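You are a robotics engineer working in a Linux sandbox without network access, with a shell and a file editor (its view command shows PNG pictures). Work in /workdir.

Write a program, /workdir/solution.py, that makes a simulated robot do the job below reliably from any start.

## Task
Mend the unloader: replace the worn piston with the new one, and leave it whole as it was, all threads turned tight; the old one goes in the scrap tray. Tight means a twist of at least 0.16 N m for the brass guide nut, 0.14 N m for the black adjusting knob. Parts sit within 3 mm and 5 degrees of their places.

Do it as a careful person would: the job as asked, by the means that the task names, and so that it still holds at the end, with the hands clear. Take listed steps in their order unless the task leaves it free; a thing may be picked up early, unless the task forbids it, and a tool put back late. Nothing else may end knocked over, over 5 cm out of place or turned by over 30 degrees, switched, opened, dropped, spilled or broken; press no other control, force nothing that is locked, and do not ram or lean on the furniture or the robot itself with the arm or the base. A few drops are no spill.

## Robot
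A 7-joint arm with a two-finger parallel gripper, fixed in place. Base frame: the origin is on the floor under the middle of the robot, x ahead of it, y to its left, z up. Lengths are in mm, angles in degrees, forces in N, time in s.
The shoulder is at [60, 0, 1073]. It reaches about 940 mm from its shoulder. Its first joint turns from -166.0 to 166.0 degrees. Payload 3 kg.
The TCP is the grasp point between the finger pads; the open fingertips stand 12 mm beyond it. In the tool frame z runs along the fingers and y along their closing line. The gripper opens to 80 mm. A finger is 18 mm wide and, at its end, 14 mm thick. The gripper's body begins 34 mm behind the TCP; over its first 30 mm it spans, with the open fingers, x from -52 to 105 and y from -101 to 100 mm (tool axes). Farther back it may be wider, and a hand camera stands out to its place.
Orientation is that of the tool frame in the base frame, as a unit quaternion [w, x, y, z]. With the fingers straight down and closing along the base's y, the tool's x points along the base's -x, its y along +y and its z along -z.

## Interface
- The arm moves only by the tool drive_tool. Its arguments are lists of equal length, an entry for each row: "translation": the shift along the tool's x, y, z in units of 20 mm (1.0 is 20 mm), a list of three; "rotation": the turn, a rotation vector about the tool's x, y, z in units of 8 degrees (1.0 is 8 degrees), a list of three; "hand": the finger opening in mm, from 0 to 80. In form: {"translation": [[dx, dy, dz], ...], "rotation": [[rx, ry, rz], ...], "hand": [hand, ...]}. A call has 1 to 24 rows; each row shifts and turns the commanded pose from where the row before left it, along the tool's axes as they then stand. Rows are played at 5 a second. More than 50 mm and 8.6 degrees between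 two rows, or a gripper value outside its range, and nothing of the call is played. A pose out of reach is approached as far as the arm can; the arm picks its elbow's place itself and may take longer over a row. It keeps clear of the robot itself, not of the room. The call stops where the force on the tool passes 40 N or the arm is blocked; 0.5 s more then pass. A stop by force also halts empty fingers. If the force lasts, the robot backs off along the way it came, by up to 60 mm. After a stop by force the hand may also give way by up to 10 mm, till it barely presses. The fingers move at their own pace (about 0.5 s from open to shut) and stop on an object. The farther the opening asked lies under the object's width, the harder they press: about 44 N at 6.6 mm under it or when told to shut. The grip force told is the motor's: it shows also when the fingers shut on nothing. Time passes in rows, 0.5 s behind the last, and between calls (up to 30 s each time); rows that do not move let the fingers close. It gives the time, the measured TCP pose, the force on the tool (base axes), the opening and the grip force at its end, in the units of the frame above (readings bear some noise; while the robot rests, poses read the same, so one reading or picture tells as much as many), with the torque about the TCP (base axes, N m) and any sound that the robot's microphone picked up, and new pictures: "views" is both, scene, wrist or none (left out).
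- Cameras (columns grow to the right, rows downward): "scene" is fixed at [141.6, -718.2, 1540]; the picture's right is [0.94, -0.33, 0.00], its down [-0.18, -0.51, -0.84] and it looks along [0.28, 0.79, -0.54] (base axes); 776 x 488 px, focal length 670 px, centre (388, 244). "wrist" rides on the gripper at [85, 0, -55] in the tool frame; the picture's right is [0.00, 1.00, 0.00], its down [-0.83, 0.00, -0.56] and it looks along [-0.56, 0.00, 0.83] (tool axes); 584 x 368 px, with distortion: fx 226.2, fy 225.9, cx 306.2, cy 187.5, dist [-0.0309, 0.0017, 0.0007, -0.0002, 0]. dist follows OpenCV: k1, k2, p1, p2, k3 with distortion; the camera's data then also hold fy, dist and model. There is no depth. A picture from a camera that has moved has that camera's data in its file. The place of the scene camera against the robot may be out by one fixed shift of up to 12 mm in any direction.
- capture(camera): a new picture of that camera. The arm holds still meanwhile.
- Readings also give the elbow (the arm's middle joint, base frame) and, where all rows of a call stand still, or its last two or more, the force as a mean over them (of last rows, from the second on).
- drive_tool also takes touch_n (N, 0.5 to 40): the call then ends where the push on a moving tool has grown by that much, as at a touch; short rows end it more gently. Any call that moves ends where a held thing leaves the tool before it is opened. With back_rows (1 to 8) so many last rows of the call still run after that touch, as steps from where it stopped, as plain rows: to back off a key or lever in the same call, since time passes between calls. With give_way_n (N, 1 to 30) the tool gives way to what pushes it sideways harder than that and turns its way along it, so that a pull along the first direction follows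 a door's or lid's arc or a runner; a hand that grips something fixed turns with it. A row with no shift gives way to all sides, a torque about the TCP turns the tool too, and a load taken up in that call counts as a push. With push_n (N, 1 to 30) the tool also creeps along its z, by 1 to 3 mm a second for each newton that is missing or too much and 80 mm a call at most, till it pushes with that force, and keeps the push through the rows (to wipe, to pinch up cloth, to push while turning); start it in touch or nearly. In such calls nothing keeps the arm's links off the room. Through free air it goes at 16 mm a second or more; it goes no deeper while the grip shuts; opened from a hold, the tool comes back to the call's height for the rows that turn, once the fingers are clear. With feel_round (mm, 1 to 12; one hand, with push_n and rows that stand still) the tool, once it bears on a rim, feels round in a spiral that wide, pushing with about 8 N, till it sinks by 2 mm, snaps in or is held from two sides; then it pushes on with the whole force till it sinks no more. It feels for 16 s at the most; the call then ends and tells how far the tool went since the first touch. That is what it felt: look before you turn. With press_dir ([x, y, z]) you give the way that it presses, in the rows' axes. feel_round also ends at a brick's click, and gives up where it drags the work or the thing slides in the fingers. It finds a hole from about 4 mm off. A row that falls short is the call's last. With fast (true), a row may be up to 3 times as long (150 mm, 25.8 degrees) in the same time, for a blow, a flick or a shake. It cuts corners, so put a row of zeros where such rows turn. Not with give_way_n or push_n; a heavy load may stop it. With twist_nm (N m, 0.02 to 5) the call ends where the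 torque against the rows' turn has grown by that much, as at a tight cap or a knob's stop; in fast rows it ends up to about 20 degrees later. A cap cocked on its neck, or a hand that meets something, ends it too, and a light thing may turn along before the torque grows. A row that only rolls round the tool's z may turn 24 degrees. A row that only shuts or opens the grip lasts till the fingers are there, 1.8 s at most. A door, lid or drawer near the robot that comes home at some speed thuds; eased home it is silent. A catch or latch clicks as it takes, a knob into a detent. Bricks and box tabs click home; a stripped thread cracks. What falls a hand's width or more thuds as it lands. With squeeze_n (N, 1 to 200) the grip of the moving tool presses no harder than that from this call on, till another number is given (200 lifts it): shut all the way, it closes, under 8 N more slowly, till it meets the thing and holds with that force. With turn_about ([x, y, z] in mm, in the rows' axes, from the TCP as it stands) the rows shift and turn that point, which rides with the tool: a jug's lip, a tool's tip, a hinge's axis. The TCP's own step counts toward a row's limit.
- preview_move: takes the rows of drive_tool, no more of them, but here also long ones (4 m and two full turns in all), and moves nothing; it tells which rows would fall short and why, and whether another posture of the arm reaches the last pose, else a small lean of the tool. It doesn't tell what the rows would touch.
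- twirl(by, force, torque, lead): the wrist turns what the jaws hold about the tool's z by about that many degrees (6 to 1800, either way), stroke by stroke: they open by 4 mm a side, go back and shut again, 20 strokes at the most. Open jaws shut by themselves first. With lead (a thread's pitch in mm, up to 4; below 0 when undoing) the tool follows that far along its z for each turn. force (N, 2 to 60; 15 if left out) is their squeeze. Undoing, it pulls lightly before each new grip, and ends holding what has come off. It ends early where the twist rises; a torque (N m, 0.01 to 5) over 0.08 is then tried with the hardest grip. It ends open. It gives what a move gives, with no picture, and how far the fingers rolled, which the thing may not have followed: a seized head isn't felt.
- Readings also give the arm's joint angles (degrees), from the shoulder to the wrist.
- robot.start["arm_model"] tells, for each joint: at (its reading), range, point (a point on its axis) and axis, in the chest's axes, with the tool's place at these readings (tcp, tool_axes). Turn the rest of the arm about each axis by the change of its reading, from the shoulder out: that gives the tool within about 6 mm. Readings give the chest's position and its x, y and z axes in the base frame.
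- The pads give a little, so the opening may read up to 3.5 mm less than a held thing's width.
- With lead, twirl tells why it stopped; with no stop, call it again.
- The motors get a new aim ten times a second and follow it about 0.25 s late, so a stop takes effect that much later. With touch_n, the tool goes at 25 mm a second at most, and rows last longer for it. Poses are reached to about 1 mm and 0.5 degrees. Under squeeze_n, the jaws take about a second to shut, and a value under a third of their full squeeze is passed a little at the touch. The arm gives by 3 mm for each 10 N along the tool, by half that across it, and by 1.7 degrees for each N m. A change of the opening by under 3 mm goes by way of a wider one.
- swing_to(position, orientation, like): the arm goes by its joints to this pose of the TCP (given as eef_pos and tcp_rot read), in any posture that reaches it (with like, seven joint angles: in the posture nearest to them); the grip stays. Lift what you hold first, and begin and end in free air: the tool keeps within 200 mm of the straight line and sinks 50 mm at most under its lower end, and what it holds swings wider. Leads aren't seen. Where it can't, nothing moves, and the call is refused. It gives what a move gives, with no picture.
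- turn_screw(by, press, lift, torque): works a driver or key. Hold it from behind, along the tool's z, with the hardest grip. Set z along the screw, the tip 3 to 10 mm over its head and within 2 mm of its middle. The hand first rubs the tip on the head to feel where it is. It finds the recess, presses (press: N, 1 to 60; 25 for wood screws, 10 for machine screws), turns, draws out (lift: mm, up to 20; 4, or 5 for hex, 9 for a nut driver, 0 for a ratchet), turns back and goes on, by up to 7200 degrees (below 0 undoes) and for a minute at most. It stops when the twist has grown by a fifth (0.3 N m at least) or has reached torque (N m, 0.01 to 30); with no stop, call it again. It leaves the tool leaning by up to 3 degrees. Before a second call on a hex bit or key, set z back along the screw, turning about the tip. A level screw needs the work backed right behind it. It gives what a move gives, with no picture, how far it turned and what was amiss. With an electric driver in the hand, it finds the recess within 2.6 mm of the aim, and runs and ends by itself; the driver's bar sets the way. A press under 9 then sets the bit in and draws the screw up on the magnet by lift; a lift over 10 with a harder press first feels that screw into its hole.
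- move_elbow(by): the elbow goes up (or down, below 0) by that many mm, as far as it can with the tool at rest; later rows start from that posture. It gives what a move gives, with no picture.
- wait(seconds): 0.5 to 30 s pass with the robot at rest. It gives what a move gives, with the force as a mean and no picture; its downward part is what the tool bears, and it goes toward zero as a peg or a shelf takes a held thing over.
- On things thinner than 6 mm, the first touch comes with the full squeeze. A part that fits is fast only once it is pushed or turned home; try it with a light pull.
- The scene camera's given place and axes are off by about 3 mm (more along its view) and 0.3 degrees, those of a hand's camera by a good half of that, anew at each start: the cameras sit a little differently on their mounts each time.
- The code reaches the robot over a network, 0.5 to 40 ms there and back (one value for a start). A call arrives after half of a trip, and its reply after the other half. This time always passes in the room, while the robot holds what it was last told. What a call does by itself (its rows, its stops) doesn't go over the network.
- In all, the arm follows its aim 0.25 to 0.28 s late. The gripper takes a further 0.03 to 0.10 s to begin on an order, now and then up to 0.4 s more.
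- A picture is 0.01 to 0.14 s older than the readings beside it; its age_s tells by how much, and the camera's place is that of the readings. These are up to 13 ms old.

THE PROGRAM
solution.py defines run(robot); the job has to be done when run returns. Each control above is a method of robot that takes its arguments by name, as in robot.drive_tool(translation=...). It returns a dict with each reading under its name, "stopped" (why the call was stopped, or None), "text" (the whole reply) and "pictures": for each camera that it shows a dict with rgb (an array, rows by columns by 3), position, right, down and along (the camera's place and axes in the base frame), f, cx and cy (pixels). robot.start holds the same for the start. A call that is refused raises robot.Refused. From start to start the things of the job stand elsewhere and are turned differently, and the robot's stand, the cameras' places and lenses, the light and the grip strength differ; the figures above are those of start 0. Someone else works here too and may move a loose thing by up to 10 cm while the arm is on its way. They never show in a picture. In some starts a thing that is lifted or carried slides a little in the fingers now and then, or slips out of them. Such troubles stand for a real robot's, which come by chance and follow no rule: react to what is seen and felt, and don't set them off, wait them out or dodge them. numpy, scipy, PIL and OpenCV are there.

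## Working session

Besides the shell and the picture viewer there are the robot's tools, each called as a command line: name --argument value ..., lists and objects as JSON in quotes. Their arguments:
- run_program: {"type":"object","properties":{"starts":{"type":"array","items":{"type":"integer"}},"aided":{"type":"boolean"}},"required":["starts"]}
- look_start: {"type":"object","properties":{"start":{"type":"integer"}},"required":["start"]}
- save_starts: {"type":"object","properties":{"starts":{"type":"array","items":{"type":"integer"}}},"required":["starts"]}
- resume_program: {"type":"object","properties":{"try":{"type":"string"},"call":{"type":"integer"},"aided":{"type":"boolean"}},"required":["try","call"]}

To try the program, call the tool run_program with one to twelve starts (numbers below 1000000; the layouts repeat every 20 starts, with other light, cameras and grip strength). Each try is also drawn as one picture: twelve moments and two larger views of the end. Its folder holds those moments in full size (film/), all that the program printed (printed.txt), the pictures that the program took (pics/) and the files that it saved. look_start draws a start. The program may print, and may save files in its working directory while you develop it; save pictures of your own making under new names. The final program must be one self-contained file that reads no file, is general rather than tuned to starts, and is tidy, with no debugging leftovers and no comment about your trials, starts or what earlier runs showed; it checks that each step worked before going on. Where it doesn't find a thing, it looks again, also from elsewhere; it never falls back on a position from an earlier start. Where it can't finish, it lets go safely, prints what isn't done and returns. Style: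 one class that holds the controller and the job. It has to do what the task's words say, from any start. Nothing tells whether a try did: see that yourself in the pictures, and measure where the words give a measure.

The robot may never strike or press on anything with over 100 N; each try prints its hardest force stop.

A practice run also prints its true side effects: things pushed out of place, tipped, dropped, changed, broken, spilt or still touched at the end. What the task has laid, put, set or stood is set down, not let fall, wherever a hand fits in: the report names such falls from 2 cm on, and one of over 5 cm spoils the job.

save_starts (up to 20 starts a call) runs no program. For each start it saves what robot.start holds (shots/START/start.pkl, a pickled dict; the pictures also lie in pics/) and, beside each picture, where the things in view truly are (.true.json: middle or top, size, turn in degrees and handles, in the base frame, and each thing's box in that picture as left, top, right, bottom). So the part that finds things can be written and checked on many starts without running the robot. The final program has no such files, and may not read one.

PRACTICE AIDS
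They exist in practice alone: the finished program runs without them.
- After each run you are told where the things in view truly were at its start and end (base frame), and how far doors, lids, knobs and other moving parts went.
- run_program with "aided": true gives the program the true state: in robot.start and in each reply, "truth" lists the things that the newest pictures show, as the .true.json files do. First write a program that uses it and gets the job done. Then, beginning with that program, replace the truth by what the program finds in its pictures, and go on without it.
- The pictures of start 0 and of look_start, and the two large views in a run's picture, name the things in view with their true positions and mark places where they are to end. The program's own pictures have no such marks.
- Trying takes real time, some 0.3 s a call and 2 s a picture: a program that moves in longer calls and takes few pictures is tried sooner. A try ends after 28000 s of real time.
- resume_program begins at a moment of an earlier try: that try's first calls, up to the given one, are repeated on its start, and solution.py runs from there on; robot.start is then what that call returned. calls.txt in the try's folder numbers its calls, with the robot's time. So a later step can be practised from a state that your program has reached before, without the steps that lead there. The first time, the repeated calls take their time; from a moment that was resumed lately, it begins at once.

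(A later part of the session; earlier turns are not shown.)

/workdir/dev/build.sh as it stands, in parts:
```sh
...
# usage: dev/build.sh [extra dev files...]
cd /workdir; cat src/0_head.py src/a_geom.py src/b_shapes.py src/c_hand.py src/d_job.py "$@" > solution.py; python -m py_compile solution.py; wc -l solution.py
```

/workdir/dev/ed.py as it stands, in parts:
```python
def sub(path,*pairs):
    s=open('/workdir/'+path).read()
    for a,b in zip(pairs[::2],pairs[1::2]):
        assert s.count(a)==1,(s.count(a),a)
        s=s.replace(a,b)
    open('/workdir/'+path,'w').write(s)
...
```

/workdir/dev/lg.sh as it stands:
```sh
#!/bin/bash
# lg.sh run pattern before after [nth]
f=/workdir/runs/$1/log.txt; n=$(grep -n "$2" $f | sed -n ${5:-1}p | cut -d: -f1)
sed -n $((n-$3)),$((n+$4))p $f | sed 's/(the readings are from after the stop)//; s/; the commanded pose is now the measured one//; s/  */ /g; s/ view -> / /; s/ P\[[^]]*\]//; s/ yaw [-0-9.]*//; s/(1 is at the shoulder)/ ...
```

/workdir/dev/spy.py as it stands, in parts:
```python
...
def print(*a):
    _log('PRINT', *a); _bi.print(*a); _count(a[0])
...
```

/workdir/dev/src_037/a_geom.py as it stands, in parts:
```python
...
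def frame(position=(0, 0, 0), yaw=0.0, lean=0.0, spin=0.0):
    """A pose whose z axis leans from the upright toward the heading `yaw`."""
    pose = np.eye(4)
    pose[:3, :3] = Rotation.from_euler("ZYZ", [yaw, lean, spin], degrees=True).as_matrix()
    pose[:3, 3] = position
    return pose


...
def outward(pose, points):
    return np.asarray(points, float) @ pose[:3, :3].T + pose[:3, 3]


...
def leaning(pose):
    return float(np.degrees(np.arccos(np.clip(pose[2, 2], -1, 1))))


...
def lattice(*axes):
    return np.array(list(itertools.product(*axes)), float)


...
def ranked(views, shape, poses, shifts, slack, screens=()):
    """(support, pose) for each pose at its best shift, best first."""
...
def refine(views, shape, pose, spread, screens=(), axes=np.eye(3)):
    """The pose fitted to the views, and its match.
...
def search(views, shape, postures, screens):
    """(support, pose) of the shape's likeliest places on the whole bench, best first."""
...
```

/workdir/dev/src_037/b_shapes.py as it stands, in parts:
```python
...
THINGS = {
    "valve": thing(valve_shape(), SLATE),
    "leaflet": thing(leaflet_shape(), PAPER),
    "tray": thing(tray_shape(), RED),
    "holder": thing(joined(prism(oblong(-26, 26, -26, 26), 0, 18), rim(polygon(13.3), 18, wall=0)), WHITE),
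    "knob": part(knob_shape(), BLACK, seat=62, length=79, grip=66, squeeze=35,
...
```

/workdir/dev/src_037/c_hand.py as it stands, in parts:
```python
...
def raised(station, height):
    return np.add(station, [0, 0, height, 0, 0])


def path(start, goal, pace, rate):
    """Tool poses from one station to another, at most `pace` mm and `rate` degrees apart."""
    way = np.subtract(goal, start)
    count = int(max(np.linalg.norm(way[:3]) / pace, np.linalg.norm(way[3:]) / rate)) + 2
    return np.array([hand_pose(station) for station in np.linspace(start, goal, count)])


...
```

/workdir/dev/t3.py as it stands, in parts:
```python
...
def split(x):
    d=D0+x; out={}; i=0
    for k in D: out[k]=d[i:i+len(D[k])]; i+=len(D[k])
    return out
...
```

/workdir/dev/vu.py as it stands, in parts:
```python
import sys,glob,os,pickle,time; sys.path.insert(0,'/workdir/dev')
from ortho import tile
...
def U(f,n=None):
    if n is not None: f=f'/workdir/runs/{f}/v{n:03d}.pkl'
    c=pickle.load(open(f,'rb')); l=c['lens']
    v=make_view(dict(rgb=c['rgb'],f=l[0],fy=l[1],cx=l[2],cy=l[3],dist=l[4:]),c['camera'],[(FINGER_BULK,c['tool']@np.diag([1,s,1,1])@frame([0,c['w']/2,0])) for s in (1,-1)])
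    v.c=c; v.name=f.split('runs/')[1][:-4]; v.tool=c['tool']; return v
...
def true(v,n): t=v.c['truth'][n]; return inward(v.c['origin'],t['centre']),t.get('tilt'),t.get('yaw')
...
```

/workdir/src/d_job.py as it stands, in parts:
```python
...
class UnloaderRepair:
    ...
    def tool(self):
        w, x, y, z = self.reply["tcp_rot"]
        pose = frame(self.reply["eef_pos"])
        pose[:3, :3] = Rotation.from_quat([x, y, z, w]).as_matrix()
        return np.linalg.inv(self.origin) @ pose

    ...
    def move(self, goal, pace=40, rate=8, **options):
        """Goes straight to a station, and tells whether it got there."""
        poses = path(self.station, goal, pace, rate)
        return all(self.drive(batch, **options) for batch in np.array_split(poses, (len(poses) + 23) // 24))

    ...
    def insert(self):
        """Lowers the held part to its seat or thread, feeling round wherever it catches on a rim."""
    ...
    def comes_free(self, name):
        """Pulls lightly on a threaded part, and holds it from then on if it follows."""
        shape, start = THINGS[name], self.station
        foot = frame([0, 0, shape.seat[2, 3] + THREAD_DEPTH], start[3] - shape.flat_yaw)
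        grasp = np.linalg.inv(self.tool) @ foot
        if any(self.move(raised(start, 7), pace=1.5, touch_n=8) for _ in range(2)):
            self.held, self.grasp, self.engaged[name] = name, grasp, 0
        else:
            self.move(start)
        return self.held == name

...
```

run_program --starts '[504,505,506,507,508,509,510,511,512,513,514,515]'

```text
start 504: the program ran to its end; ended at 768 s after 410 calls; force stops 0; side effects: none; picture: runs/037_start504/film.png
truly, at the start (base frame, mm): new piston middle [610.0, 210.0, 772.0], turned -90.0 degrees; black adjusting knob middle [590.0, 400.0, 823.0], turned -90.0 degrees; scrap top [530.0, 580.0, 726.0], turned -76.0 degrees; brass hose nipple middle [420.0, -62.0, 739.0], turned -50.0 degrees; brass hose union middle [560.0, -94.0, 737.0], turned -110.0 degrees; black spray gun middle [653.0, 63.0, 738.0], turned -80.0 degrees
truly, at the end (base frame, mm): black adjusting knob middle [590.0, 400.0, 823.0], turned -90.0 degrees; worn piston middle [530.0, 582.0, 772.0], turned -90.0 degrees; scrap top [530.0, 580.0, 726.0], turned -76.0 degrees; scrap tray middle [530.0, 580.0, 737.0], turned -76.0 degrees; unloader leaflet middle [800.0, 478.0, 855.0], turned -91.0 degrees
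Setback: the nut slipped out of the fingers
The unloader is mended.

start 505: the program ran to its end; ended at 1113 s after 561 calls; force stops 0; side effects: none; picture: runs/037_start505/film.png
truly, at the start (base frame, mm): new piston middle [560.0, 60.0, 772.0], turned -90.0 degrees; black adjusting knob middle [540.0, 250.0, 823.0], turned -90.0 degrees; scrap top [520.0, 447.0, 726.0], turned -109.0 degrees; scrap tray middle [520.0, 447.0, 737.0], turned -109.0 degrees
truly, at the end (base frame, mm): black adjusting knob middle [540.0, 250.0, 823.0], turned -90.0 degrees; worn piston middle [522.0, 449.0, 772.0], turned -90.0 degrees; scrap top [520.0, 447.0, 726.0], turned -109.0 degrees; scrap tray middle [520.0, 447.0, 737.0], turned -109.0 degrees; unloader leaflet middle [747.0, 358.0, 855.0], turned -91.0 degrees
Setback: the new piston slipped out of the fingers
Setback: the spring slipped out of the fingers
The unloader is mended.

start 506: the program ran to its end; ended at 860 s after 460 calls; force stops 0; side effects: none; picture: runs/037_start506/film.png
truly, at the start (base frame, mm): new piston middle [710.0, 160.0, 772.0], turned -90.0 degrees; black adjusting knob middle [690.0, 350.0, 823.0], turned -90.0 degrees; scrap top [679.0, 539.0, 726.0], turned -77.0 degrees; brass hose nipple middle [520.0, -112.0, 739.0], turned -50.0 degrees; brass hose union middle [660.0, -144.0, 737.0], turned -110.0 degrees
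truly, at the end (base frame, mm): black adjusting knob middle [690.0, 350.0, 823.0], turned -90.0 degrees; worn piston middle [660.0, 535.0, 772.0], turned -90.0 degrees; scrap top [679.0, 539.0, 726.0], turned -77.0 degrees; scrap tray middle [679.0, 539.0, 737.0], turned -77.0 degrees; unloader leaflet middle [894.0, 435.0, 855.0], turned -87.0 degrees
truly, parts that move: drive isolator turns from 0 (shut) to 90 (open) degrees: 0 at the start, 0 to 0 on the way, 0 at the end
Setback: the knob's thread has not caught
Setback: the hand is caught on its way up
The unloader is mended.

start 507: the program ran to its end; ended at 809 s after 426 calls; force stops 0; side effects: none; picture: runs/037_start507/film.png
truly, at the start (base frame, mm): new piston middle [710.0, 60.0, 772.0], turned -90.0 degrees; black adjusting knob middle [690.0, 250.0, 823.0], turned -90.0 degrees; scrap top [594.0, 445.0, 726.0], turned -82.0 degrees; brass hose nipple middle [520.0, -212.0, 739.0], turned -50.0 degrees
truly, at the end (base frame, mm): black adjusting knob middle [690.0, 250.0, 823.0], turned -89.0 degrees; worn piston middle [594.0, 448.0, 772.0], turned -90.0 degrees; scrap top [594.0, 445.0, 726.0], turned -82.0 degrees; scrap tray middle [594.0, 445.0, 737.0], turned -82.0 degrees; unloader leaflet middle [900.0, 306.0, 855.0], turned -93.0 degrees
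Setback: the spring slipped out of the fingers
The unloader is mended.

start 508: the program ran to its end; ended at 762 s after 401 calls; force stops 0; side effects: none; picture: runs/037_start508/film.png
truly, at the start (base frame, mm): new piston middle [510.0, 60.0, 772.0], turned -90.0 degrees; black adjusting knob middle [490.0, 250.0, 823.0], turned -90.0 degrees; scrap top [449.0, 441.0, 726.0], turned -108.0 degrees; black spray gun middle [553.0, -87.0, 738.0], turned -80.0 degrees; black filter housing middle [720.0, -34.0, 766.0], turned -90.0 degrees; brass hose union middle [460.0, -244.0, 737.0], turned -110.0 degrees; brass hose nipple middle [320.0, -212.0, 739.0], turned -50.0 degrees
truly, at the end (base frame, mm): black adjusting knob middle [490.0, 250.0, 823.0], turned -91.0 degrees; worn piston middle [451.0, 442.0, 772.0], turned -90.0 degrees; scrap top [449.0, 441.0, 726.0], turned -108.0 degrees; scrap tray middle [449.0, 441.0, 737.0], turned -108.0 degrees; unloader leaflet middle [687.0, 356.0, 855.0], turned -88.0 degrees
The unloader is mended.

start 509: the program ran to its end; ended at 746 s after 397 calls; force stops 0; side effects: none; picture: runs/037_start509/film.png
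truly, at the start (base frame, mm): new piston middle [660.0, 60.0, 772.0], turned -90.0 degrees; black adjusting knob middle [640.0, 250.0, 823.0], turned -90.0 degrees; scrap top [588.0, 418.0, 726.0], turned -86.0 degrees; brass hose nipple middle [470.0, -212.0, 739.0], turned -50.0 degrees; brass hose union middle [610.0, -244.0, 737.0], turned -110.0 degrees; black spray gun middle [703.0, -87.0, 738.0], turned -80.0 degrees
truly, at the end (base frame, mm): black adjusting knob middle [640.0, 250.0, 823.0], turned -89.0 degrees; worn piston middle [589.0, 419.0, 772.0], turned -90.0 degrees; scrap top [588.0, 418.0, 726.0], turned -86.0 degrees; scrap tray middle [588.0, 418.0, 737.0], turned -86.0 degrees; unloader leaflet middle [863.0, 309.0, 855.0], turned -93.0 degrees
The unloader is mended.

start 510: the program ran to its end; ended at 731 s after 391 calls; force stops 0; side effects: none; picture: runs/037_start510/film.png
truly, at the start (base frame, mm): new piston middle [660.0, 60.0, 772.0], turned -90.0 degrees; black adjusting knob middle [640.0, 250.0, 823.0], turned -90.0 degrees; scrap top [624.0, 421.0, 726.0], turned -69.0 degrees; brass hose nipple middle [470.0, -212.0, 739.0], turned -50.0 degrees; brass hose union middle [610.0, -244.0, 737.0], turned -110.0 degrees; black spray gun middle [703.0, -87.0, 738.0], turned -80.0 degrees
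truly, at the end (base frame, mm): black adjusting knob middle [640.0, 250.0, 823.0], turned -87.0 degrees; worn piston middle [624.0, 424.0, 772.0], turned -90.0 degrees; scrap top [624.0, 421.0, 726.0], turned -69.0 degrees; scrap tray middle [624.0, 421.0, 737.0], turned -69.0 degrees; unloader leaflet middle [837.0, 351.0, 855.0], turned -89.0 degrees
The unloader is mended.

start 511: the program ran to its end; ended at 756 s after 393 calls; force stops 0; side effects: none; picture: runs/037_start511/film.png
truly, at the start (base frame, mm): new piston middle [610.0, 110.0, 772.0], turned -90.0 degrees; black adjusting knob middle [590.0, 300.0, 823.0], turned -90.0 degrees; scrap top [494.0, 495.0, 726.0], turned -116.0 degrees; scrap tray middle [494.0, 495.0, 737.0], turned -116.0 degrees
truly, at the end (base frame, mm): black adjusting knob middle [590.0, 300.0, 823.0], turned -89.0 degrees; worn piston middle [497.0, 497.0, 772.0], turned -90.0 degrees; scrap top [494.0, 495.0, 726.0], turned -116.0 degrees; scrap tray middle [494.0, 495.0, 737.0], turned -116.0 degrees; unloader leaflet middle [792.0, 368.0, 855.0], turned -84.0 degrees
The unloader is mended.

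start 512: the program ran to its end; ended at 811 s after 423 calls; force stops 0; side effects: none; picture: runs/037_start512/film.png
truly, at the start (base frame, mm): new piston middle [660.0, 10.0, 772.0], turned -90.0 degrees; black adjusting knob middle [640.0, 200.0, 823.0], turned -90.0 degrees; scrap top [570.0, 364.0, 726.0], turned -100.0 degrees; scrap tray middle [570.0, 364.0, 737.0], turned -100.0 degrees; brass hose nipple middle [470.0, -262.0, 739.0], turned -50.0 degrees
truly, at the end (base frame, mm): black adjusting knob middle [640.0, 200.0, 823.0], turned -91.0 degrees; worn piston middle [571.0, 364.0, 772.0], turned -90.0 degrees; scrap top [570.0, 364.0, 726.0], turned -100.0 degrees; scrap tray middle [570.0, 364.0, 737.0], turned -100.0 degrees; unloader leaflet middle [867.0, 225.0, 855.0], turned -92.0 degrees
Setback: the collar is no longer where it was
The unloader is mended.

start 513: the program ran to its end; ended at 848 s after 446 calls; force stops 0; side effects: none; picture: runs/037_start513/film.png
truly, at the start (base frame, mm): new piston middle [710.0, 110.0, 772.0], turned -90.0 degrees; black adjusting knob middle [690.0, 300.0, 823.0], turned -90.0 degrees; scrap top [651.0, 504.0, 726.0], turned -87.0 degrees
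truly, at the end (base frame, mm): black adjusting knob middle [690.0, 300.0, 823.0], turned -90.0 degrees; worn piston middle [653.0, 507.0, 772.0], turned -90.0 degrees; scrap top [651.0, 504.0, 726.0], turned -87.0 degrees; unloader leaflet middle [901.0, 318.0, 855.0], turned -85.0 degrees; scrap tray middle [651.0, 504.0, 737.0], turned -87.0 degrees
truly, parts that move: drive isolator turns from 0 (shut) to 90 (open) degrees: 0 at the start, 0 to 0 on the way, 0 at the end
Setback: the knob's thread has not caught
Setback: the hand is caught on its way up
The unloader is mended.

start 514: the program ran to its end; ended at 802 s after 430 calls; force stops 0; side effects: none; picture: runs/037_start514/film.png
truly, at the start (base frame, mm): new piston middle [560.0, 160.0, 772.0], turned -90.0 degrees; black adjusting knob middle [540.0, 350.0, 823.0], turned -90.0 degrees; scrap top [459.0, 510.0, 726.0], turned -93.0 degrees
truly, at the end (base frame, mm): black adjusting knob middle [540.0, 350.0, 823.0], turned -91.0 degrees; worn piston middle [459.0, 511.0, 772.0], turned -90.0 degrees; scrap top [459.0, 510.0, 726.0], turned -93.0 degrees; scrap tray middle [459.0, 510.0, 737.0], turned -93.0 degrees; unloader leaflet middle [744.0, 369.0, 855.0], turned -95.0 degrees
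Setback: the nut slipped out of the fingers
Setback: the nut slipped out of the fingers
The unloader is mended.

start 515: the program ran to its end; ended at 730 s after 391 calls; force stops 0; side effects: none; picture: runs/037_start515/film.png
truly, at the start (base frame, mm): new piston middle [560.0, 160.0, 772.0], turned -90.0 degrees; black adjusting knob middle [540.0, 350.0, 823.0], turned -90.0 degrees; scrap top [462.0, 520.0, 726.0], turned -83.0 degrees; scrap tray middle [462.0, 520.0, 737.0], turned -83.0 degrees
truly, at the end (base frame, mm): black adjusting knob middle [540.0, 350.0, 823.0], turned -90.0 degrees; worn piston middle [462.0, 521.0, 772.0], turned -90.0 degrees; scrap top [462.0, 520.0, 726.0], turned -83.0 degrees; scrap tray middle [462.0, 520.0, 737.0], turned -83.0 degrees; unloader leaflet middle [767.0, 425.0, 855.0], turned -91.0 degrees
The unloader is mended.
```

```bash
cd /workdir; grep -n "push_n" runs/037_start513/calls.txt | cut -c1-100; sed -n '345,362p' runs/037_start513/calls.txt | cut -c1-260
```

```text
345 672.9 s drive_tool
346 677.6 s drive_tool
347 680.8 s drive_tool
348 682.5 s drive_tool
349 682.8 s preview_move
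350 684.0 s drive_tool
351 685.3 s drive_tool
352 686.2 s drive_tool
353 687.4 s drive_tool
354 688.7 s drive_tool
355 689.7 s drive_tool
356 690.4 s drive_tool
357 691.9 s drive_tool
358 693.0 s drive_tool
359 695.2 s drive_tool
360 697.3 s drive_tool
361 698.3 s drive_tool
362 699.2 s drive_tool
```

View /workdir/runs/037_start513/film.png

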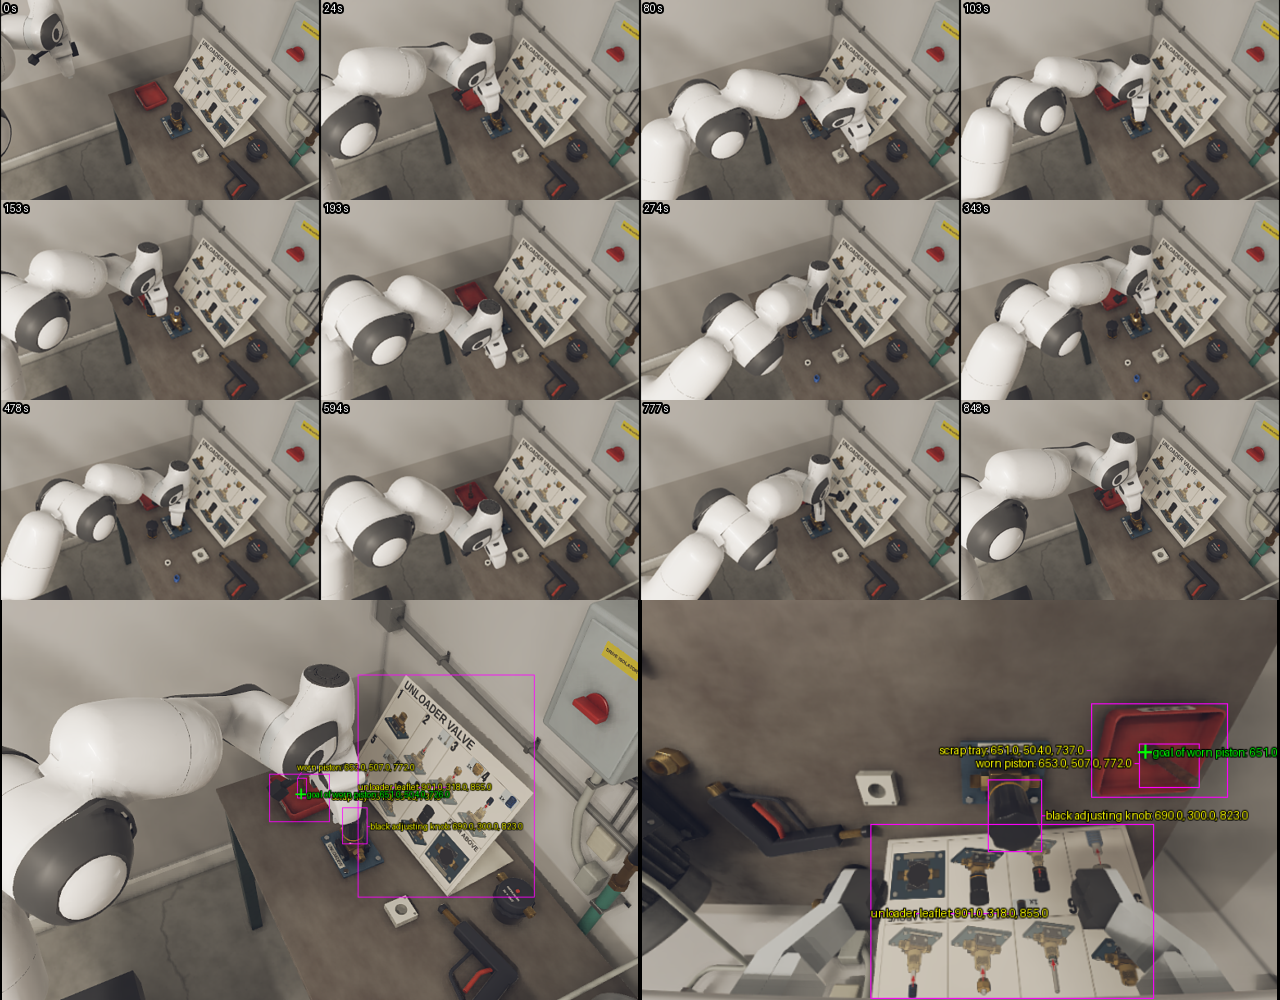

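```bash
cd /workdir && sed -n '360,385p' runs/037_start513/calls.txt | awk '{printf "%s:%s%s ", $1,$2,($4=="drive_tool"?"":$4)}'; echo; grep -h "comes_free" runs/03[456]*/log.txt | sed 's/  */ /g' | grep True | awk '{print}' | sed 's/.*comes_free//; s/\[ /[/' | awk '{print $1, $6, $11}' | sort -k3,3g | head -8; grep -l "has not caught" runs/*/log.txt runs/*/printed.txt
```

```text
360:697.3 361:698.3 362:699.2 363:700.3 364:703.2 365:704.8 366:706.4 367:707.3 368:710.2 369:712.0 370:713.7 371:714.6 372:717.6 373:719.3 374:721.1 375:722.0 376:725.0 377:726.4 378:728.0 379:728.9 380:731.9 381:733.3 382:734.9 383:735.8 384:738.8 385:740.4 
nut 108.3 -2.2]
knob 137.5 -1.9]
nut 108.9 -1.9]
nut 109. -1.6]
nut 108.5 -1.5]
nut 107.9 -1.4]
nut 108.3 -1.4]
knob 136.3 -1.3]
runs/037_start506/printed.txt
runs/037_start513/printed.txt
```

```bash
cd /workdir && sed -n '325,350p' runs/037_start513/calls.txt | awk '{printf "%s:%s%s ", $1,$2,($4=="drive_tool"?"":$4)}'; cat > solution.py <<'EOF'
def run(robot):
    r = robot.start
    print(r["text"][:700])
EOF
```

```text
325:630.7 326:631.4 327:633.1 328:633.9 329:634.1preview_move 330:635.0 331:636.5 332:639.8 333:641.0 334:641.7 335:644.0 336:646.0 337:646.7 338:648.0 339:652.0 340:655.9 341:660.7 342:661.5 343:662.7 344:667.8 345:672.9 346:677.6 347:680.8 348:682.5 349:682.8preview_move 350:684.0 
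```

resume_program --try "037_start513" --call 348 --aided true

```text
start 513: the program ran to its end; ended at 683 s after 0 calls; force stops 0; side effects: uv wheel is still touched; picture: runs/038_start513/film.png
truly, at the start (base frame, mm): new piston middle [710.0, 110.0, 772.0], turned -90.0 degrees; black adjusting knob middle [690.0, 300.0, 823.0], turned -90.0 degrees; scrap top [651.0, 504.0, 726.0], turned -87.0 degrees
truly, at the end (base frame, mm): black adjusting knob middle [690.0, 300.0, 827.0], turned 90.0 degrees; worn piston middle [653.0, 507.0, 772.0], turned -90.0 degrees; scrap top [651.0, 504.0, 726.0], turned -87.0 degrees; unloader leaflet middle [901.0, 318.0, 855.0], turned -85.0 degrees; scrap tray middle [651.0, 504.0, 737.0], turned -87.0 degrees; black filter housing middle [920.0, 17.0, 766.0], turned -90.0 degrees; black spray gun middle [753.0, -37.0, 738.0], turned -80.0 degrees
truly, parts that move: drive isolator turns from 0 (shut) to 90 (open) degrees: 0 at the start, 0 to 0 on the way, 0 at the end
time_s: 682.5
eef_pos: [691.6, 299.4, 853.7]
tcp_rot: [0.002, 0.193, 0.981, 0.001]
force: [3.5, -0.8, -6.8]
torque: [0.07, -0.09, -0.03]
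gripper_width: 50.6
finger_force: 33.8
joint angles: [33.8, 41.6, -10.0, 91.0, 8.9, 48.0, 42.6]
elbow: [292.9, 138.3, 1256.8]
joints allow a turn about the tool's z of: [90.0, -280.0]
chest position: [0.1, 0.2, 1073.0]
chest axes: [[1.0, 0.0, -0.0002], [0.0, 1.0, 0.0], [0.0002, 0.0, 1.0]]
```

```bash
cd /workdir/dev && cat > /tmp/e.py <<'EOF'
import sys; sys.path.insert(0,'/workdir/dev')
from ed import *
sub('src/d_job.py','''        if any(self.move(raised(start, 7), pace=1.5, touch_n=8) for _ in range(2)):
''','''        risen = any(self.move(raised(start, 12), pace=1.5, touch_n=8) for _ in range(2))
        if risen and self.reply["force"][2] > -5:
''')
EOF
python /tmp/e.py; cd ..; dev/build.sh dev/spy.py
```

```text
1321 solution.py
```

run_program --starts '[526,527,533,546,553,528,524,536,537,538,539,540]' --aided true

```text
start 526: the program ran to its end; ended at 819 s after 432 calls; force stops 0; side effects: none; picture: runs/039_start526/film.png
truly, at the start (base frame, mm): new piston middle [710.0, 160.0, 772.0], turned -90.0 degrees; black adjusting knob middle [690.0, 350.0, 823.0], turned -90.0 degrees; scrap top [679.0, 539.0, 726.0], turned -77.0 degrees
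truly, at the end (base frame, mm): black adjusting knob middle [690.0, 350.0, 823.0], turned -90.0 degrees; worn piston middle [669.0, 512.0, 772.0], turned -90.0 degrees; scrap top [679.0, 539.0, 726.0], turned -77.0 degrees; scrap tray middle [679.0, 539.0, 737.0], turned -77.0 degrees; unloader leaflet middle [894.0, 435.0, 855.0], turned -87.0 degrees
truly, parts that move: drive isolator turns from 0 (shut) to 90 (open) degrees: 0 at the start, 0 to 0 on the way, 0 at the end
Setback: the nut is no longer where it was
The unloader is mended.

start 527: the program ran to its end; ended at 731 s after 391 calls; force stops 0; side effects: none; picture: runs/039_start527/film.png
truly, at the start (base frame, mm): new piston middle [710.0, 60.0, 772.0], turned -90.0 degrees; black adjusting knob middle [690.0, 250.0, 823.0], turned -90.0 degrees; scrap top [594.0, 445.0, 726.0], turned -82.0 degrees; scrap tray middle [594.0, 445.0, 737.0], turned -82.0 degrees
truly, at the end (base frame, mm): black adjusting knob middle [690.0, 250.0, 823.0], turned -91.0 degrees; worn piston middle [594.0, 447.0, 772.0], turned -90.0 degrees; scrap top [594.0, 445.0, 726.0], turned -82.0 degrees; scrap tray middle [594.0, 445.0, 737.0], turned -82.0 degrees; unloader leaflet middle [900.0, 306.0, 855.0], turned -93.0 degrees
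The unloader is mended.

start 533: the program ran to its end; ended at 745 s after 392 calls; force stops 0; side effects: none; picture: runs/039_start533/film.png
truly, at the start (base frame, mm): new piston middle [710.0, 110.0, 772.0], turned -90.0 degrees; black adjusting knob middle [690.0, 300.0, 823.0], turned -90.0 degrees; scrap top [651.0, 504.0, 726.0], turned -87.0 degrees; brass hose nipple middle [520.0, -162.0, 739.0], turned -50.0 degrees; brass hose union middle [660.0, -194.0, 737.0], turned -110.0 degrees; black spray gun middle [753.0, -37.0, 738.0], turned -80.0 degrees
truly, at the end (base frame, mm): black adjusting knob middle [690.0, 300.0, 823.0], turned -89.0 degrees; worn piston middle [652.0, 504.0, 772.0], turned -90.0 degrees; scrap top [651.0, 504.0, 726.0], turned -87.0 degrees; unloader leaflet middle [901.0, 318.0, 855.0], turned -85.0 degrees; scrap tray middle [651.0, 504.0, 737.0], turned -87.0 degrees
The unloader is mended.

start 546: the program ran to its end; ended at 926 s after 499 calls; force stops 0; side effects: none; picture: runs/039_start546/film.png
truly, at the start (base frame, mm): new piston middle [710.0, 160.0, 772.0], turned -90.0 degrees; black adjusting knob middle [690.0, 350.0, 823.0], turned -90.0 degrees; scrap top [679.0, 539.0, 726.0], turned -77.0 degrees; scrap tray middle [679.0, 539.0, 737.0], turned -77.0 degrees
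truly, at the end (base frame, mm): black adjusting knob middle [690.0, 350.0, 823.0], turned -90.0 degrees; worn piston middle [661.0, 534.0, 772.0], turned -90.0 degrees; scrap top [679.0, 539.0, 726.0], turned -77.0 degrees; scrap tray middle [679.0, 539.0, 737.0], turned -77.0 degrees; unloader leaflet middle [894.0, 435.0, 855.0], turned -87.0 degrees
Setback: the spring slipped out of the fingers
Setback: the new piston slipped out of the fingers
Setback: the knob slipped out of the fingers
The unloader is mended.

start 553: the program ran to its end; ended at 733 s after 392 calls; force stops 0; side effects: none; picture: runs/039_start553/film.png
truly, at the start (base frame, mm): new piston middle [710.0, 110.0, 772.0], turned -90.0 degrees; black adjusting knob middle [690.0, 300.0, 823.0], turned -90.0 degrees; scrap top [651.0, 504.0, 726.0], turned -87.0 degrees
truly, at the end (base frame, mm): black adjusting knob middle [690.0, 300.0, 823.0], turned -90.0 degrees; worn piston middle [653.0, 506.0, 772.0], turned -90.0 degrees; scrap top [651.0, 504.0, 726.0], turned -87.0 degrees; unloader leaflet middle [901.0, 318.0, 855.0], turned -85.0 degrees; scrap tray middle [651.0, 504.0, 737.0], turned -87.0 degrees
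The unloader is mended.

start 528: the program ran to its end; ended at 754 s after 403 calls; force stops 0; side effects: none; picture: runs/039_start528/film.png
truly, at the start (base frame, mm): new piston middle [510.0, 60.0, 772.0], turned -90.0 degrees; black adjusting knob middle [490.0, 250.0, 823.0], turned -90.0 degrees; scrap top [449.0, 442.0, 726.0], turned -108.0 degrees; black spray gun middle [553.0, -87.0, 738.0], turned -80.0 degrees; brass hose union middle [460.0, -244.0, 737.0], turned -110.0 degrees; brass hose nipple middle [320.0, -212.0, 739.0], turned -50.0 degrees; black filter housing middle [720.0, -33.0, 766.0], turned -90.0 degrees
truly, at the end (base frame, mm): black adjusting knob middle [490.0, 250.0, 823.0], turned -90.0 degrees; worn piston middle [448.0, 442.0, 772.0], turned -90.0 degrees; scrap top [449.0, 442.0, 726.0], turned -108.0 degrees; scrap tray middle [449.0, 442.0, 737.0], turned -108.0 degrees; unloader leaflet middle [687.0, 356.0, 855.0], turned -88.0 degrees
The unloader is mended.

start 524: the program ran to its end; ended at 846 s after 460 calls; force stops 0; side effects: none; picture: runs/039_start524/film.png
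truly, at the start (base frame, mm): new piston middle [610.0, 210.0, 772.0], turned -90.0 degrees; black adjusting knob middle [590.0, 400.0, 823.0], turned -90.0 degrees; scrap top [530.0, 580.0, 726.0], turned -76.0 degrees; brass hose nipple middle [420.0, -62.0, 739.0], turned -50.0 degrees; black spray gun middle [653.0, 63.0, 738.0], turned -80.0 degrees; brass hose union middle [560.0, -94.0, 737.0], turned -110.0 degrees; black filter housing middle [820.0, 116.0, 766.0], turned -90.0 degrees
truly, at the end (base frame, mm): black adjusting knob middle [590.0, 400.0, 823.0], turned -90.0 degrees; worn piston middle [531.0, 581.0, 772.0], turned -90.0 degrees; scrap top [530.0, 580.0, 726.0], turned -76.0 degrees; scrap tray middle [530.0, 580.0, 737.0], turned -76.0 degrees; unloader leaflet middle [800.0, 478.0, 855.0], turned -91.0 degrees
Setback: the spring slipped out of the fingers
The unloader is mended.

start 536: the program ran to its end; ended at 728 s after 394 calls; force stops 0; side effects: none; picture: runs/039_start536/film.png
truly, at the start (base frame, mm): new piston middle [560.0, 110.0, 772.0], turned -90.0 degrees; black adjusting knob middle [540.0, 300.0, 823.0], turned -90.0 degrees; scrap top [485.0, 493.0, 726.0], turned -119.0 degrees; black spray gun middle [603.0, -37.0, 738.0], turned -80.0 degrees; unloader leaflet middle [756.0, 395.0, 855.0], turned -91.0 degrees; black filter housing middle [770.0, 16.0, 766.0], turned -90.0 degrees; scrap tray middle [485.0, 493.0, 737.0], turned -119.0 degrees; brass hose nipple middle [370.0, -162.0, 739.0], turned -50.0 degrees
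truly, at the end (base frame, mm): black adjusting knob middle [540.0, 300.0, 823.0], turned -90.0 degrees; worn piston middle [487.0, 495.0, 772.0], turned -90.0 degrees; scrap top [485.0, 493.0, 726.0], turned -119.0 degrees; scrap tray middle [485.0, 493.0, 737.0], turned -119.0 degrees; unloader leaflet middle [756.0, 395.0, 855.0], turned -91.0 degrees
The unloader is mended.

start 537: the program ran to its end; ended at 797 s after 433 calls; force stops 0; side effects: none; picture: runs/039_start537/film.png
truly, at the start (base frame, mm): new piston middle [560.0, 60.0, 772.0], turned -90.0 degrees; black adjusting knob middle [540.0, 250.0, 823.0], turned -90.0 degrees; scrap top [511.0, 441.0, 726.0], turned -85.0 degrees
truly, at the end (base frame, mm): black adjusting knob middle [540.0, 250.0, 823.0], turned -90.0 degrees; worn piston middle [512.0, 443.0, 772.0], turned -90.0 degrees; scrap top [511.0, 441.0, 726.0], turned -85.0 degrees; unloader leaflet middle [722.0, 343.0, 855.0], turned -90.0 degrees; scrap tray middle [511.0, 441.0, 737.0], turned -85.0 degrees
truly, parts that move: drive isolator turns from 0 (shut) to 90 (open) degrees: 0 at the start, 0 to 0 on the way, 0 at the end
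Setback: the collar slipped out of the fingers
Setback: the knob slipped out of the fingers
The unloader is mended.

start 538: the program ran to its end; ended at 755 s after 402 calls; force stops 0; side effects: none; picture: runs/039_start538/film.png
truly, at the start (base frame, mm): new piston middle [560.0, 110.0, 772.0], turned -90.0 degrees; black adjusting knob middle [540.0, 300.0, 823.0], turned -90.0 degrees; scrap top [440.0, 512.0, 726.0], turned -94.0 degrees; drive isolator middle [836.0, 89.0, 1209.0], turned to 0.0 degrees (shut 0.0, open 90.0); black spray gun middle [603.0, -37.0, 738.0], turned -80.0 degrees; black filter housing middle [770.0, 17.0, 766.0], turned -90.0 degrees; brass hose union middle [510.0, -194.0, 737.0], turned -110.0 degrees; brass hose nipple middle [370.0, -162.0, 739.0], turned -50.0 degrees
truly, at the end (base frame, mm): black adjusting knob middle [540.0, 300.0, 823.0], turned -90.0 degrees; worn piston middle [440.0, 513.0, 772.0], turned -90.0 degrees; scrap top [440.0, 512.0, 726.0], turned -94.0 degrees; unloader leaflet middle [751.0, 352.0, 855.0], turned -93.0 degrees; scrap tray middle [440.0, 512.0, 737.0], turned -94.0 degrees
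truly, parts that move: drive isolator turns from 0 (shut) to 90 (open) degrees: 0 at the start, 0 to 0 on the way, 0 at the end
The unloader is mended.

start 539: the program ran to its end; ended at 720 s after 393 calls; force stops 0; side effects: none; picture: runs/039_start539/film.png
truly, at the start (base frame, mm): new piston middle [610.0, 10.0, 772.0], turned -90.0 degrees; black adjusting knob middle [590.0, 200.0, 823.0], turned -90.0 degrees; scrap top [472.0, 408.0, 726.0], turned -71.0 degrees; scrap tray middle [472.0, 408.0, 737.0], turned -71.0 degrees
truly, at the end (base frame, mm): black adjusting knob middle [590.0, 200.0, 823.0], turned -90.0 degrees; worn piston middle [473.0, 410.0, 772.0], turned -90.0 degrees; scrap top [472.0, 408.0, 726.0], turned -71.0 degrees; scrap tray middle [472.0, 408.0, 737.0], turned -71.0 degrees; unloader leaflet middle [811.0, 291.0, 855.0], turned -88.0 degrees
The unloader is mended.

start 540: the program ran to its end; ended at 885 s after 462 calls; force stops 0; side effects: none; picture: runs/039_start540/film.png
truly, at the start (base frame, mm): new piston middle [610.0, 10.0, 772.0], turned -90.0 degrees; black adjusting knob middle [590.0, 200.0, 823.0], turned -90.0 degrees; scrap top [486.0, 376.0, 726.0], turned -83.0 degrees; scrap tray middle [486.0, 376.0, 737.0], turned -83.0 degrees
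truly, at the end (base frame, mm): black adjusting knob middle [590.0, 200.0, 823.0], turned -89.0 degrees; worn piston middle [486.0, 375.0, 772.0], turned -90.0 degrees; scrap top [486.0, 376.0, 726.0], turned -83.0 degrees; scrap tray middle [486.0, 376.0, 737.0], turned -83.0 degrees; unloader leaflet middle [808.0, 248.0, 855.0], turned -92.0 degrees
truly, parts that move: drive isolator turns from 0 (shut) to 90 (open) degrees: 0 at the start, 0 to 0 on the way, 0 at the end
Setback: the spring slipped out of the fingers
Setback: the nut is no longer where it was
The unloader is mended.
```

```bash
cd /workdir; cat > dev/chk.py <<'EOF'
import re,glob,sys
for f in sorted(sum((glob.glob(f'/workdir/runs/{p}*/log.txt') for p in sys.argv[1:]),[])):
    L=open(f).read().split('\n'); out=[]; last={}
    for i,l in enumerate(L):
        if ' turn ' in l and '> put_on' in L[i+1]: out.append(l.split()[2]+' '+re.search(r'Tz(\S+)',l)[1])
        m=re.search(r'sight (.*?) P.*True s=(\S+).*TRUE \[(.*?)\] tilt (\d+)',l)
        if m: last[m[1]]=f"{float(m[3].split()[2]):.0f}/{m[4]}"
    t='\n'.join(L); ins=t.count('> insert'); low=len(re.findall(r'lower .* 120 ->',t))
    cal=re.findall(r'spot_valve (\S+)',t)
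    print(f.split('/')[3],out,[last.get(n) for n in ('new piston','nut','spring','collar','knob')],'ins',ins,low,'slid',len(re.findall('has_slid.*-> True',t)),'valve',*cal)
EOF
python dev/chk.py 034 039; grep -h "comes_free" runs/039*/log.txt | grep True | grep -o "F\[.*\]" | tr -d ']' | awk '{print $3}' | sort -g | sed -n '1,3p'; grep -h "has_slid.*True" runs/03[49]*/log.txt | sed 's/  */ /g' | cut -c1-170
```

```text
034_start412 ['nut 0.85', 'knob 0.77'] ['86/0', '78/0', '103/0', '123/0', '101/0'] ins 5 6 slid 0 valve 0.47 0.50
034_start413 ['nut 0.52', 'knob 0.94'] ['86/0', '78/0', '103/0', '123/0', '101/0'] ins 6 5 slid 0 valve 0.52 0.48
034_start414 ['nut 0.54', 'knob 1.1'] ['86/0', '78/0', '103/0', '123/0', '101/0'] ins 6 5 slid 1 valve 0.37 0.52
034_start415 ['nut 0.71', 'knob 0.86'] ['86/0', '78/0', '103/0', '123/0', '101/0'] ins 5 5 slid 0 valve 0.47 0.49
034_start416 ['nut 0.8', 'knob 0.96'] ['86/0', '78/0', '104/0', '124/0', '102/0'] ins 5 5 slid 0 valve 0.49 0.50
034_start417 ['nut 0.56', 'knob 1.02'] ['86/0', '78/0', '103/0', '123/0', '101/0'] ins 5 5 slid 0 valve 0.46 0.47
034_start418 ['nut 0.51', 'knob 0.98'] ['87/0', '79/0', '104/0', '124/0', '102/0'] ins 5 5 slid 0 valve 0.48 0.48
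034_start419 ['nut 0.67', 'knob 0.89'] ['87/0', '79/0', '104/0', '124/0', '102/0'] ins 5 6 slid 0 valve 0.10 0.45 0.53
034_start420 ['nut 0.56', 'knob 1.13'] ['86/0', '78/0', '103/0', '123/0', '101/0'] ins 5 5 slid 1 valve 0.50 0.48
034_start421 ['nut 0.57', 'knob 0.91'] ['86/0', '78/0', '103/0', '123/0', '101/0'] ins 5 33 slid 1 valve 0.47 0.52
034_start422 ['nut 0.57', 'knob 0.94'] ['86/0', '78/0', '103/0', '123/0', '101/0'] ins 6 5 slid 1 valve 0.47 0.50
034_start423 ['nut 0.63', 'knob 1.08'] ['86/0', '78/0', '103/0', '123/0', '101/0'] ins 5 6 slid 0 valve 0.44 0.48
039_start524 ['nut 0.52', 'knob 1.0'] ['86/0', '78/0', '103/180', '123/0', '101/0'] ins 6 5 slid 0 valve 0.47 0.53
039_start526 ['nut 0.58', 'knob 0.87'] ['86/0', '78/0', '103/0', '123/0', '101/0'] ins 5 5 slid 0 valve 0.51 0.47
039_start527 ['nut 0.56', 'knob 1.03'] ['86/0', '78/0', '104/0', '124/0', '102/0'] ins 5 5 slid 0 valve 0.50 0.49
039_start528 ['nut 0.5', 'knob 0.8'] ['86/0', '78/0', '103/0', '123/0', '101/0'] ins 5 5 slid 0 valve 0.44 0.53
039_start533 ['nut 0.47', 'knob 1.02'] ['86/0', '78/0', '103/0', '123/0', '101/0'] ins 5 5 slid 0 valve 0.47 0.51
039_start536 ['nut 0.46', 'knob 0.87'] ['86/0', '78/0', '104/0', '124/0', '102/0'] ins 5 5 slid 0 valve 0.46 0.49
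039_start537 ['nut 0.89', 'knob 0.99'] ['86/0', '78/0', '103/0', '123/0', '101/0'] ins 6 5 slid 0 valve 0.43 0.49
039_start538 ['nut 0.63', 'knob 1.17'] ['86/0', '78/0', '104/0', '124/0', '102/0'] ins 5 5 slid 0 valve 0.49 0.49
039_start539 ['nut 0.79', 'knob 0.95'] ['86/0', '78/0', '104/0', '124/0', '102/0'] ins 5 5 slid 0 valve 0.52 0.47
039_start540 ['nut 0.55', 'knob 1.01'] ['86/0', '78/0', '104/0', '124/0', '102/0'] ins 5 5 slid 0 valve 0.46 0.51
039_start546 ['nut 0.45', 'knob 0.81'] ['86/0', '78/0', '103/0', '123/0', '101/0'] ins 7 5 slid 0 valve 0.47 0.49
039_start553 ['nut 0.6', 'knob 0.9'] ['86/0', '78/0', '103/0', '123/0', '101/0'] ins 5 5 slid 0 valve 0.50 0.52
-1.6
-1.4
-1.4
 133 has_slid view -> True m=0.80 [-120.8 0. 203.6] lean 1 hd 68 fit [-121. -0. 203.7] lean 1 hd 68 TRUE [-121. 0. 203.2] tilt 0 yaw 113.0 
 294 has_slid view -> True m=0.73 [-120.7 -320.5 174.6] lean 0 hd 60 fit [-120.3 -320.5 174.4] lean 1 hd 60 TRUE [-121.1 -321. 175.4] tilt 0 yaw 120.0 
 608 has_slid view -> True m=0.53 [ 2.1 0. 175.2] lean 10 hd 180 fit [ 2.5 0.1 174.5] lean 8 hd 180 TRUE [ -1.1 0.3 175.4] tilt 0 yaw -88.0 
 138 has_slid view -> True m=0.73 [-120.9 0.1 201.8] lean 1 hd 67 fit [-121.1 0.1 201.7] lean 2 hd 67 TRUE [-120. 0. 201.3] tilt 0 yaw 113.0 
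```

```bash
cd /workdir && W=150 dev/lg.sh 034_start421 "has_slid.*True" 9 32 | cut -c1-140 | awk 'NR<16||NR>36'; cat > dev/t26.py <<'EOF'
from vu import *
import multiprocessing as mp
def one(a):
    run,n=a; v=U(run,n); c=v.c; shape=THINGS[c['held']]; axes=v.tool[:3,:3]; expected=v.tool@c['grasp']
    leanings = [v.tool @ frame(lean=lean) @ c['grasp'] for lean in range(-12, 13, 2)]
    shifts = lattice(range(-3, 4), [0], range(-3, 15)) @ axes.T
    starts = [expected] + [pose for _, pose in ranked([v], shape, leanings, shifts, 1)[:3]]
    fits = [refine([v], shape, start, [2, 0.3, 3, 0, 4, 0, 0], axes=axes) for start in starts]
    pose, match = max(fits, key=lambda fit: fit[1] - 0.015 * np.linalg.norm((fit[0] - expected)[:3, 3]))
    t=true(v,c['held']); d=(pose - expected)[:3, 3] @ axes; td=(t[0]-outward(expected,shape.middle))@axes
    if not (abs(d)<[1.8,1.8,3]).all() or not (abs(td)<[2,2,3]).all():
        return f"{run}:{n} {c['held']:11} m0 {fits[0][1]:.2f} m {match:.2f} foot {d.round(1)} mid {((outward(pose,shape.middle)-outward(expected,shape.middle))@axes).round(1)} lean {leaning(expected):.0f}>{leaning(pose):.0f} true {td.round(1)} {t[1]}"
C=[]
for f in sorted(sum((glob.glob(f'/workdir/runs/{p}*/log.txt') for p in sys.argv[1:]),[])):
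    L=open(f).read().split('\n')
    C+=[(f.split('/')[3],int(re.search(r'look (\d+)',L[i-1])[1])) for i,l in enumerate(L) if 'has_slid' in l]
cv2.setNumThreads(1)
with mp.Pool(2) as P: print(len(C),*[r for r in P.map(one,C) if r],sep='\n')
EOF
cd dev; python t26.py 030 034 039
```

```text
 589 lower [ -84.2 -165.3 53.7 0. 0. ] 2 -> -0.9 [ -84.2 -165.2 52.8 -0.2 -0.1] F[-0.7, -0.2, -0.9] Tz-0.03 w41.9 g0.1 
 590 look 50 [ -84.1 -165.2 53. -0.2 -0.1] J 31 19 -19 153 34 11 -20
 590 sight spring True s=0.55 [ -83.8 -165.1 13.7] lean 0 hd 94 TRUE [ -84. -164.8 14.4] tilt 0 
 594 lower [ -83.8 -165.1 16.7 0. 0. ] 8 -> -0.8 [ -83.7 -165.8 15.9 -0.2 -0.1] F[0.2, 0.8, -0.7] Tz-0.01 w41.9 g0.1 
 594 look 51 [ -83.7 -165.7 16.1 -0.2 -0.1] J 22 26 -9 150 41 6 -26
 594 sight spring True s=0.42 [ -83.4 -165. 13.7] lean 0 hd 94 TRUE [ -84. -164.8 14.4] tilt 0 
 596 close_fingers spring 22 -> None [ -83.7 -165.7 16. -0.2 -0.1] F[0.2, -0.5, 0.0] Tz0.02 w22.0 g23.8 
 596 > insert call 311
 608 look 52 [ -0.4 -0. 177.1 -0.2 -0.1] J 53 12 -30 133 10 36 16
 608 has_slid True m=0.53 [ 2.1 0. 175.2] lean 10 hd 180 fit [ 2.5 0.1 174.5] lean 8 hd 180 TRUE [ -1.1 0.3 175.4] tilt 0 
 615 lower [ -2.1 -0.1 101.2 0. 9.8] 120 -> 48.0 [ -1.9 -0.6 149.3 0. 9.8] F[-0.2, 0.3, 0.4] Tz0.0 w22.0 g23.5 
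 618 lower [ -1.1 -0.1 101.2 0. 9.8] 120 -> 47.7 [ -0.4 -0.3 149. 0. 9.8] F[0.6, -0.2, -0.1] Tz-0.01 w22.0 g23.8 
 620 lower [ -1.6 0.8 101.2 0. 9.8] 120 -> 47.7 [ -0.9 0.3 149. 0. 9.8] F[0.8, -0.5, -0.1] Tz0.01 w22.0 g23.6 
 623 lower [ -2.6 0.8 101.2 0. 9.8] 120 -> 48.3 [ -2.3 0.2 149.6 0. 9.8] F[-0.1, -0.6, 0.3] Tz0.0 w22.0 g23.5 
 625 lower [ -3.1 -0.1 101.2 0. 9.8] 120 -> 48.3 [ -3.2 0.1 149.6 0. 9.8] F[0.1, -0.1, 0.8] Tz-0.03 w22.0 g23.5 
 684 lower [ -2.1 -3.1 101.2 0. 9.8] 120 -> 22.5 [ -0. -1.8 123.8 0.2 9.9] F[1.8, 2.6, 1.4] Tz0.0 w21.9 g23.5 
 688 lower [ -0.6 -2.7 101.2 0. 9.8] 120 -> 14.7 [ 0.8 -2.1 116. 0. 9.5] F[2.5, 2.7, -3.2] Tz-0.03 w21.9 g23.8 
 692 lower [ 0.5 -1.6 101.2 0. 9.8] 120 -> 4.6 [ 0.9 -1.7 105.9 -0.1 9.8] F[-0.6, 1.0, 0.1] Tz-0.01 w21.9 g23.8 
 692 > put_on spring call 375
 697 look 53 [ 0.4 -0.5 171.9 -0.1 -0. ] J 48 13 -26 133 9 36 16
 697 sight spring True s=0.46 [ -0. -0. 101.6] lean 0 hd 0 TRUE [ -1.1 -0.7 103.4] tilt 0 
287
034_start414:15 knob        m0 0.80 m 0.80 foot [ 0.5 -0.1 -3.6] mid [ 1.2 -0.1 -3.6] lean 0>1 true [ 1.4 -0.  -3.2] 0
034_start420:24 nut         m0 0.71 m 0.74 foot [ 0.8 -0.1 -3.7] mid [ 0.7 -0.1 -3.7] lean 0>0 true [ 1.1 -0.5 -4.5] 0
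034_start421:52 spring      m0 0.46 m 0.54 foot [-4.6  0.1 -0.7] mid [-2.2  0.1 -0.5] lean 0>10 true [ 1.   0.3 -0.7] 0
034_start422:15 knob        m0 0.73 m 0.74 foot [-0.4 -0.  -3.2] mid [ 0.5 -0.  -3.2] lean 0>1 true [-0.4 -0.  -2.7] 0
034_start423:32 new piston  m0 0.52 m 0.52 foot [1.8 0.1 0.8] mid [0.9 0.1 0.8] lean 0>1 true [2.6 0.3 0.2] 0
```

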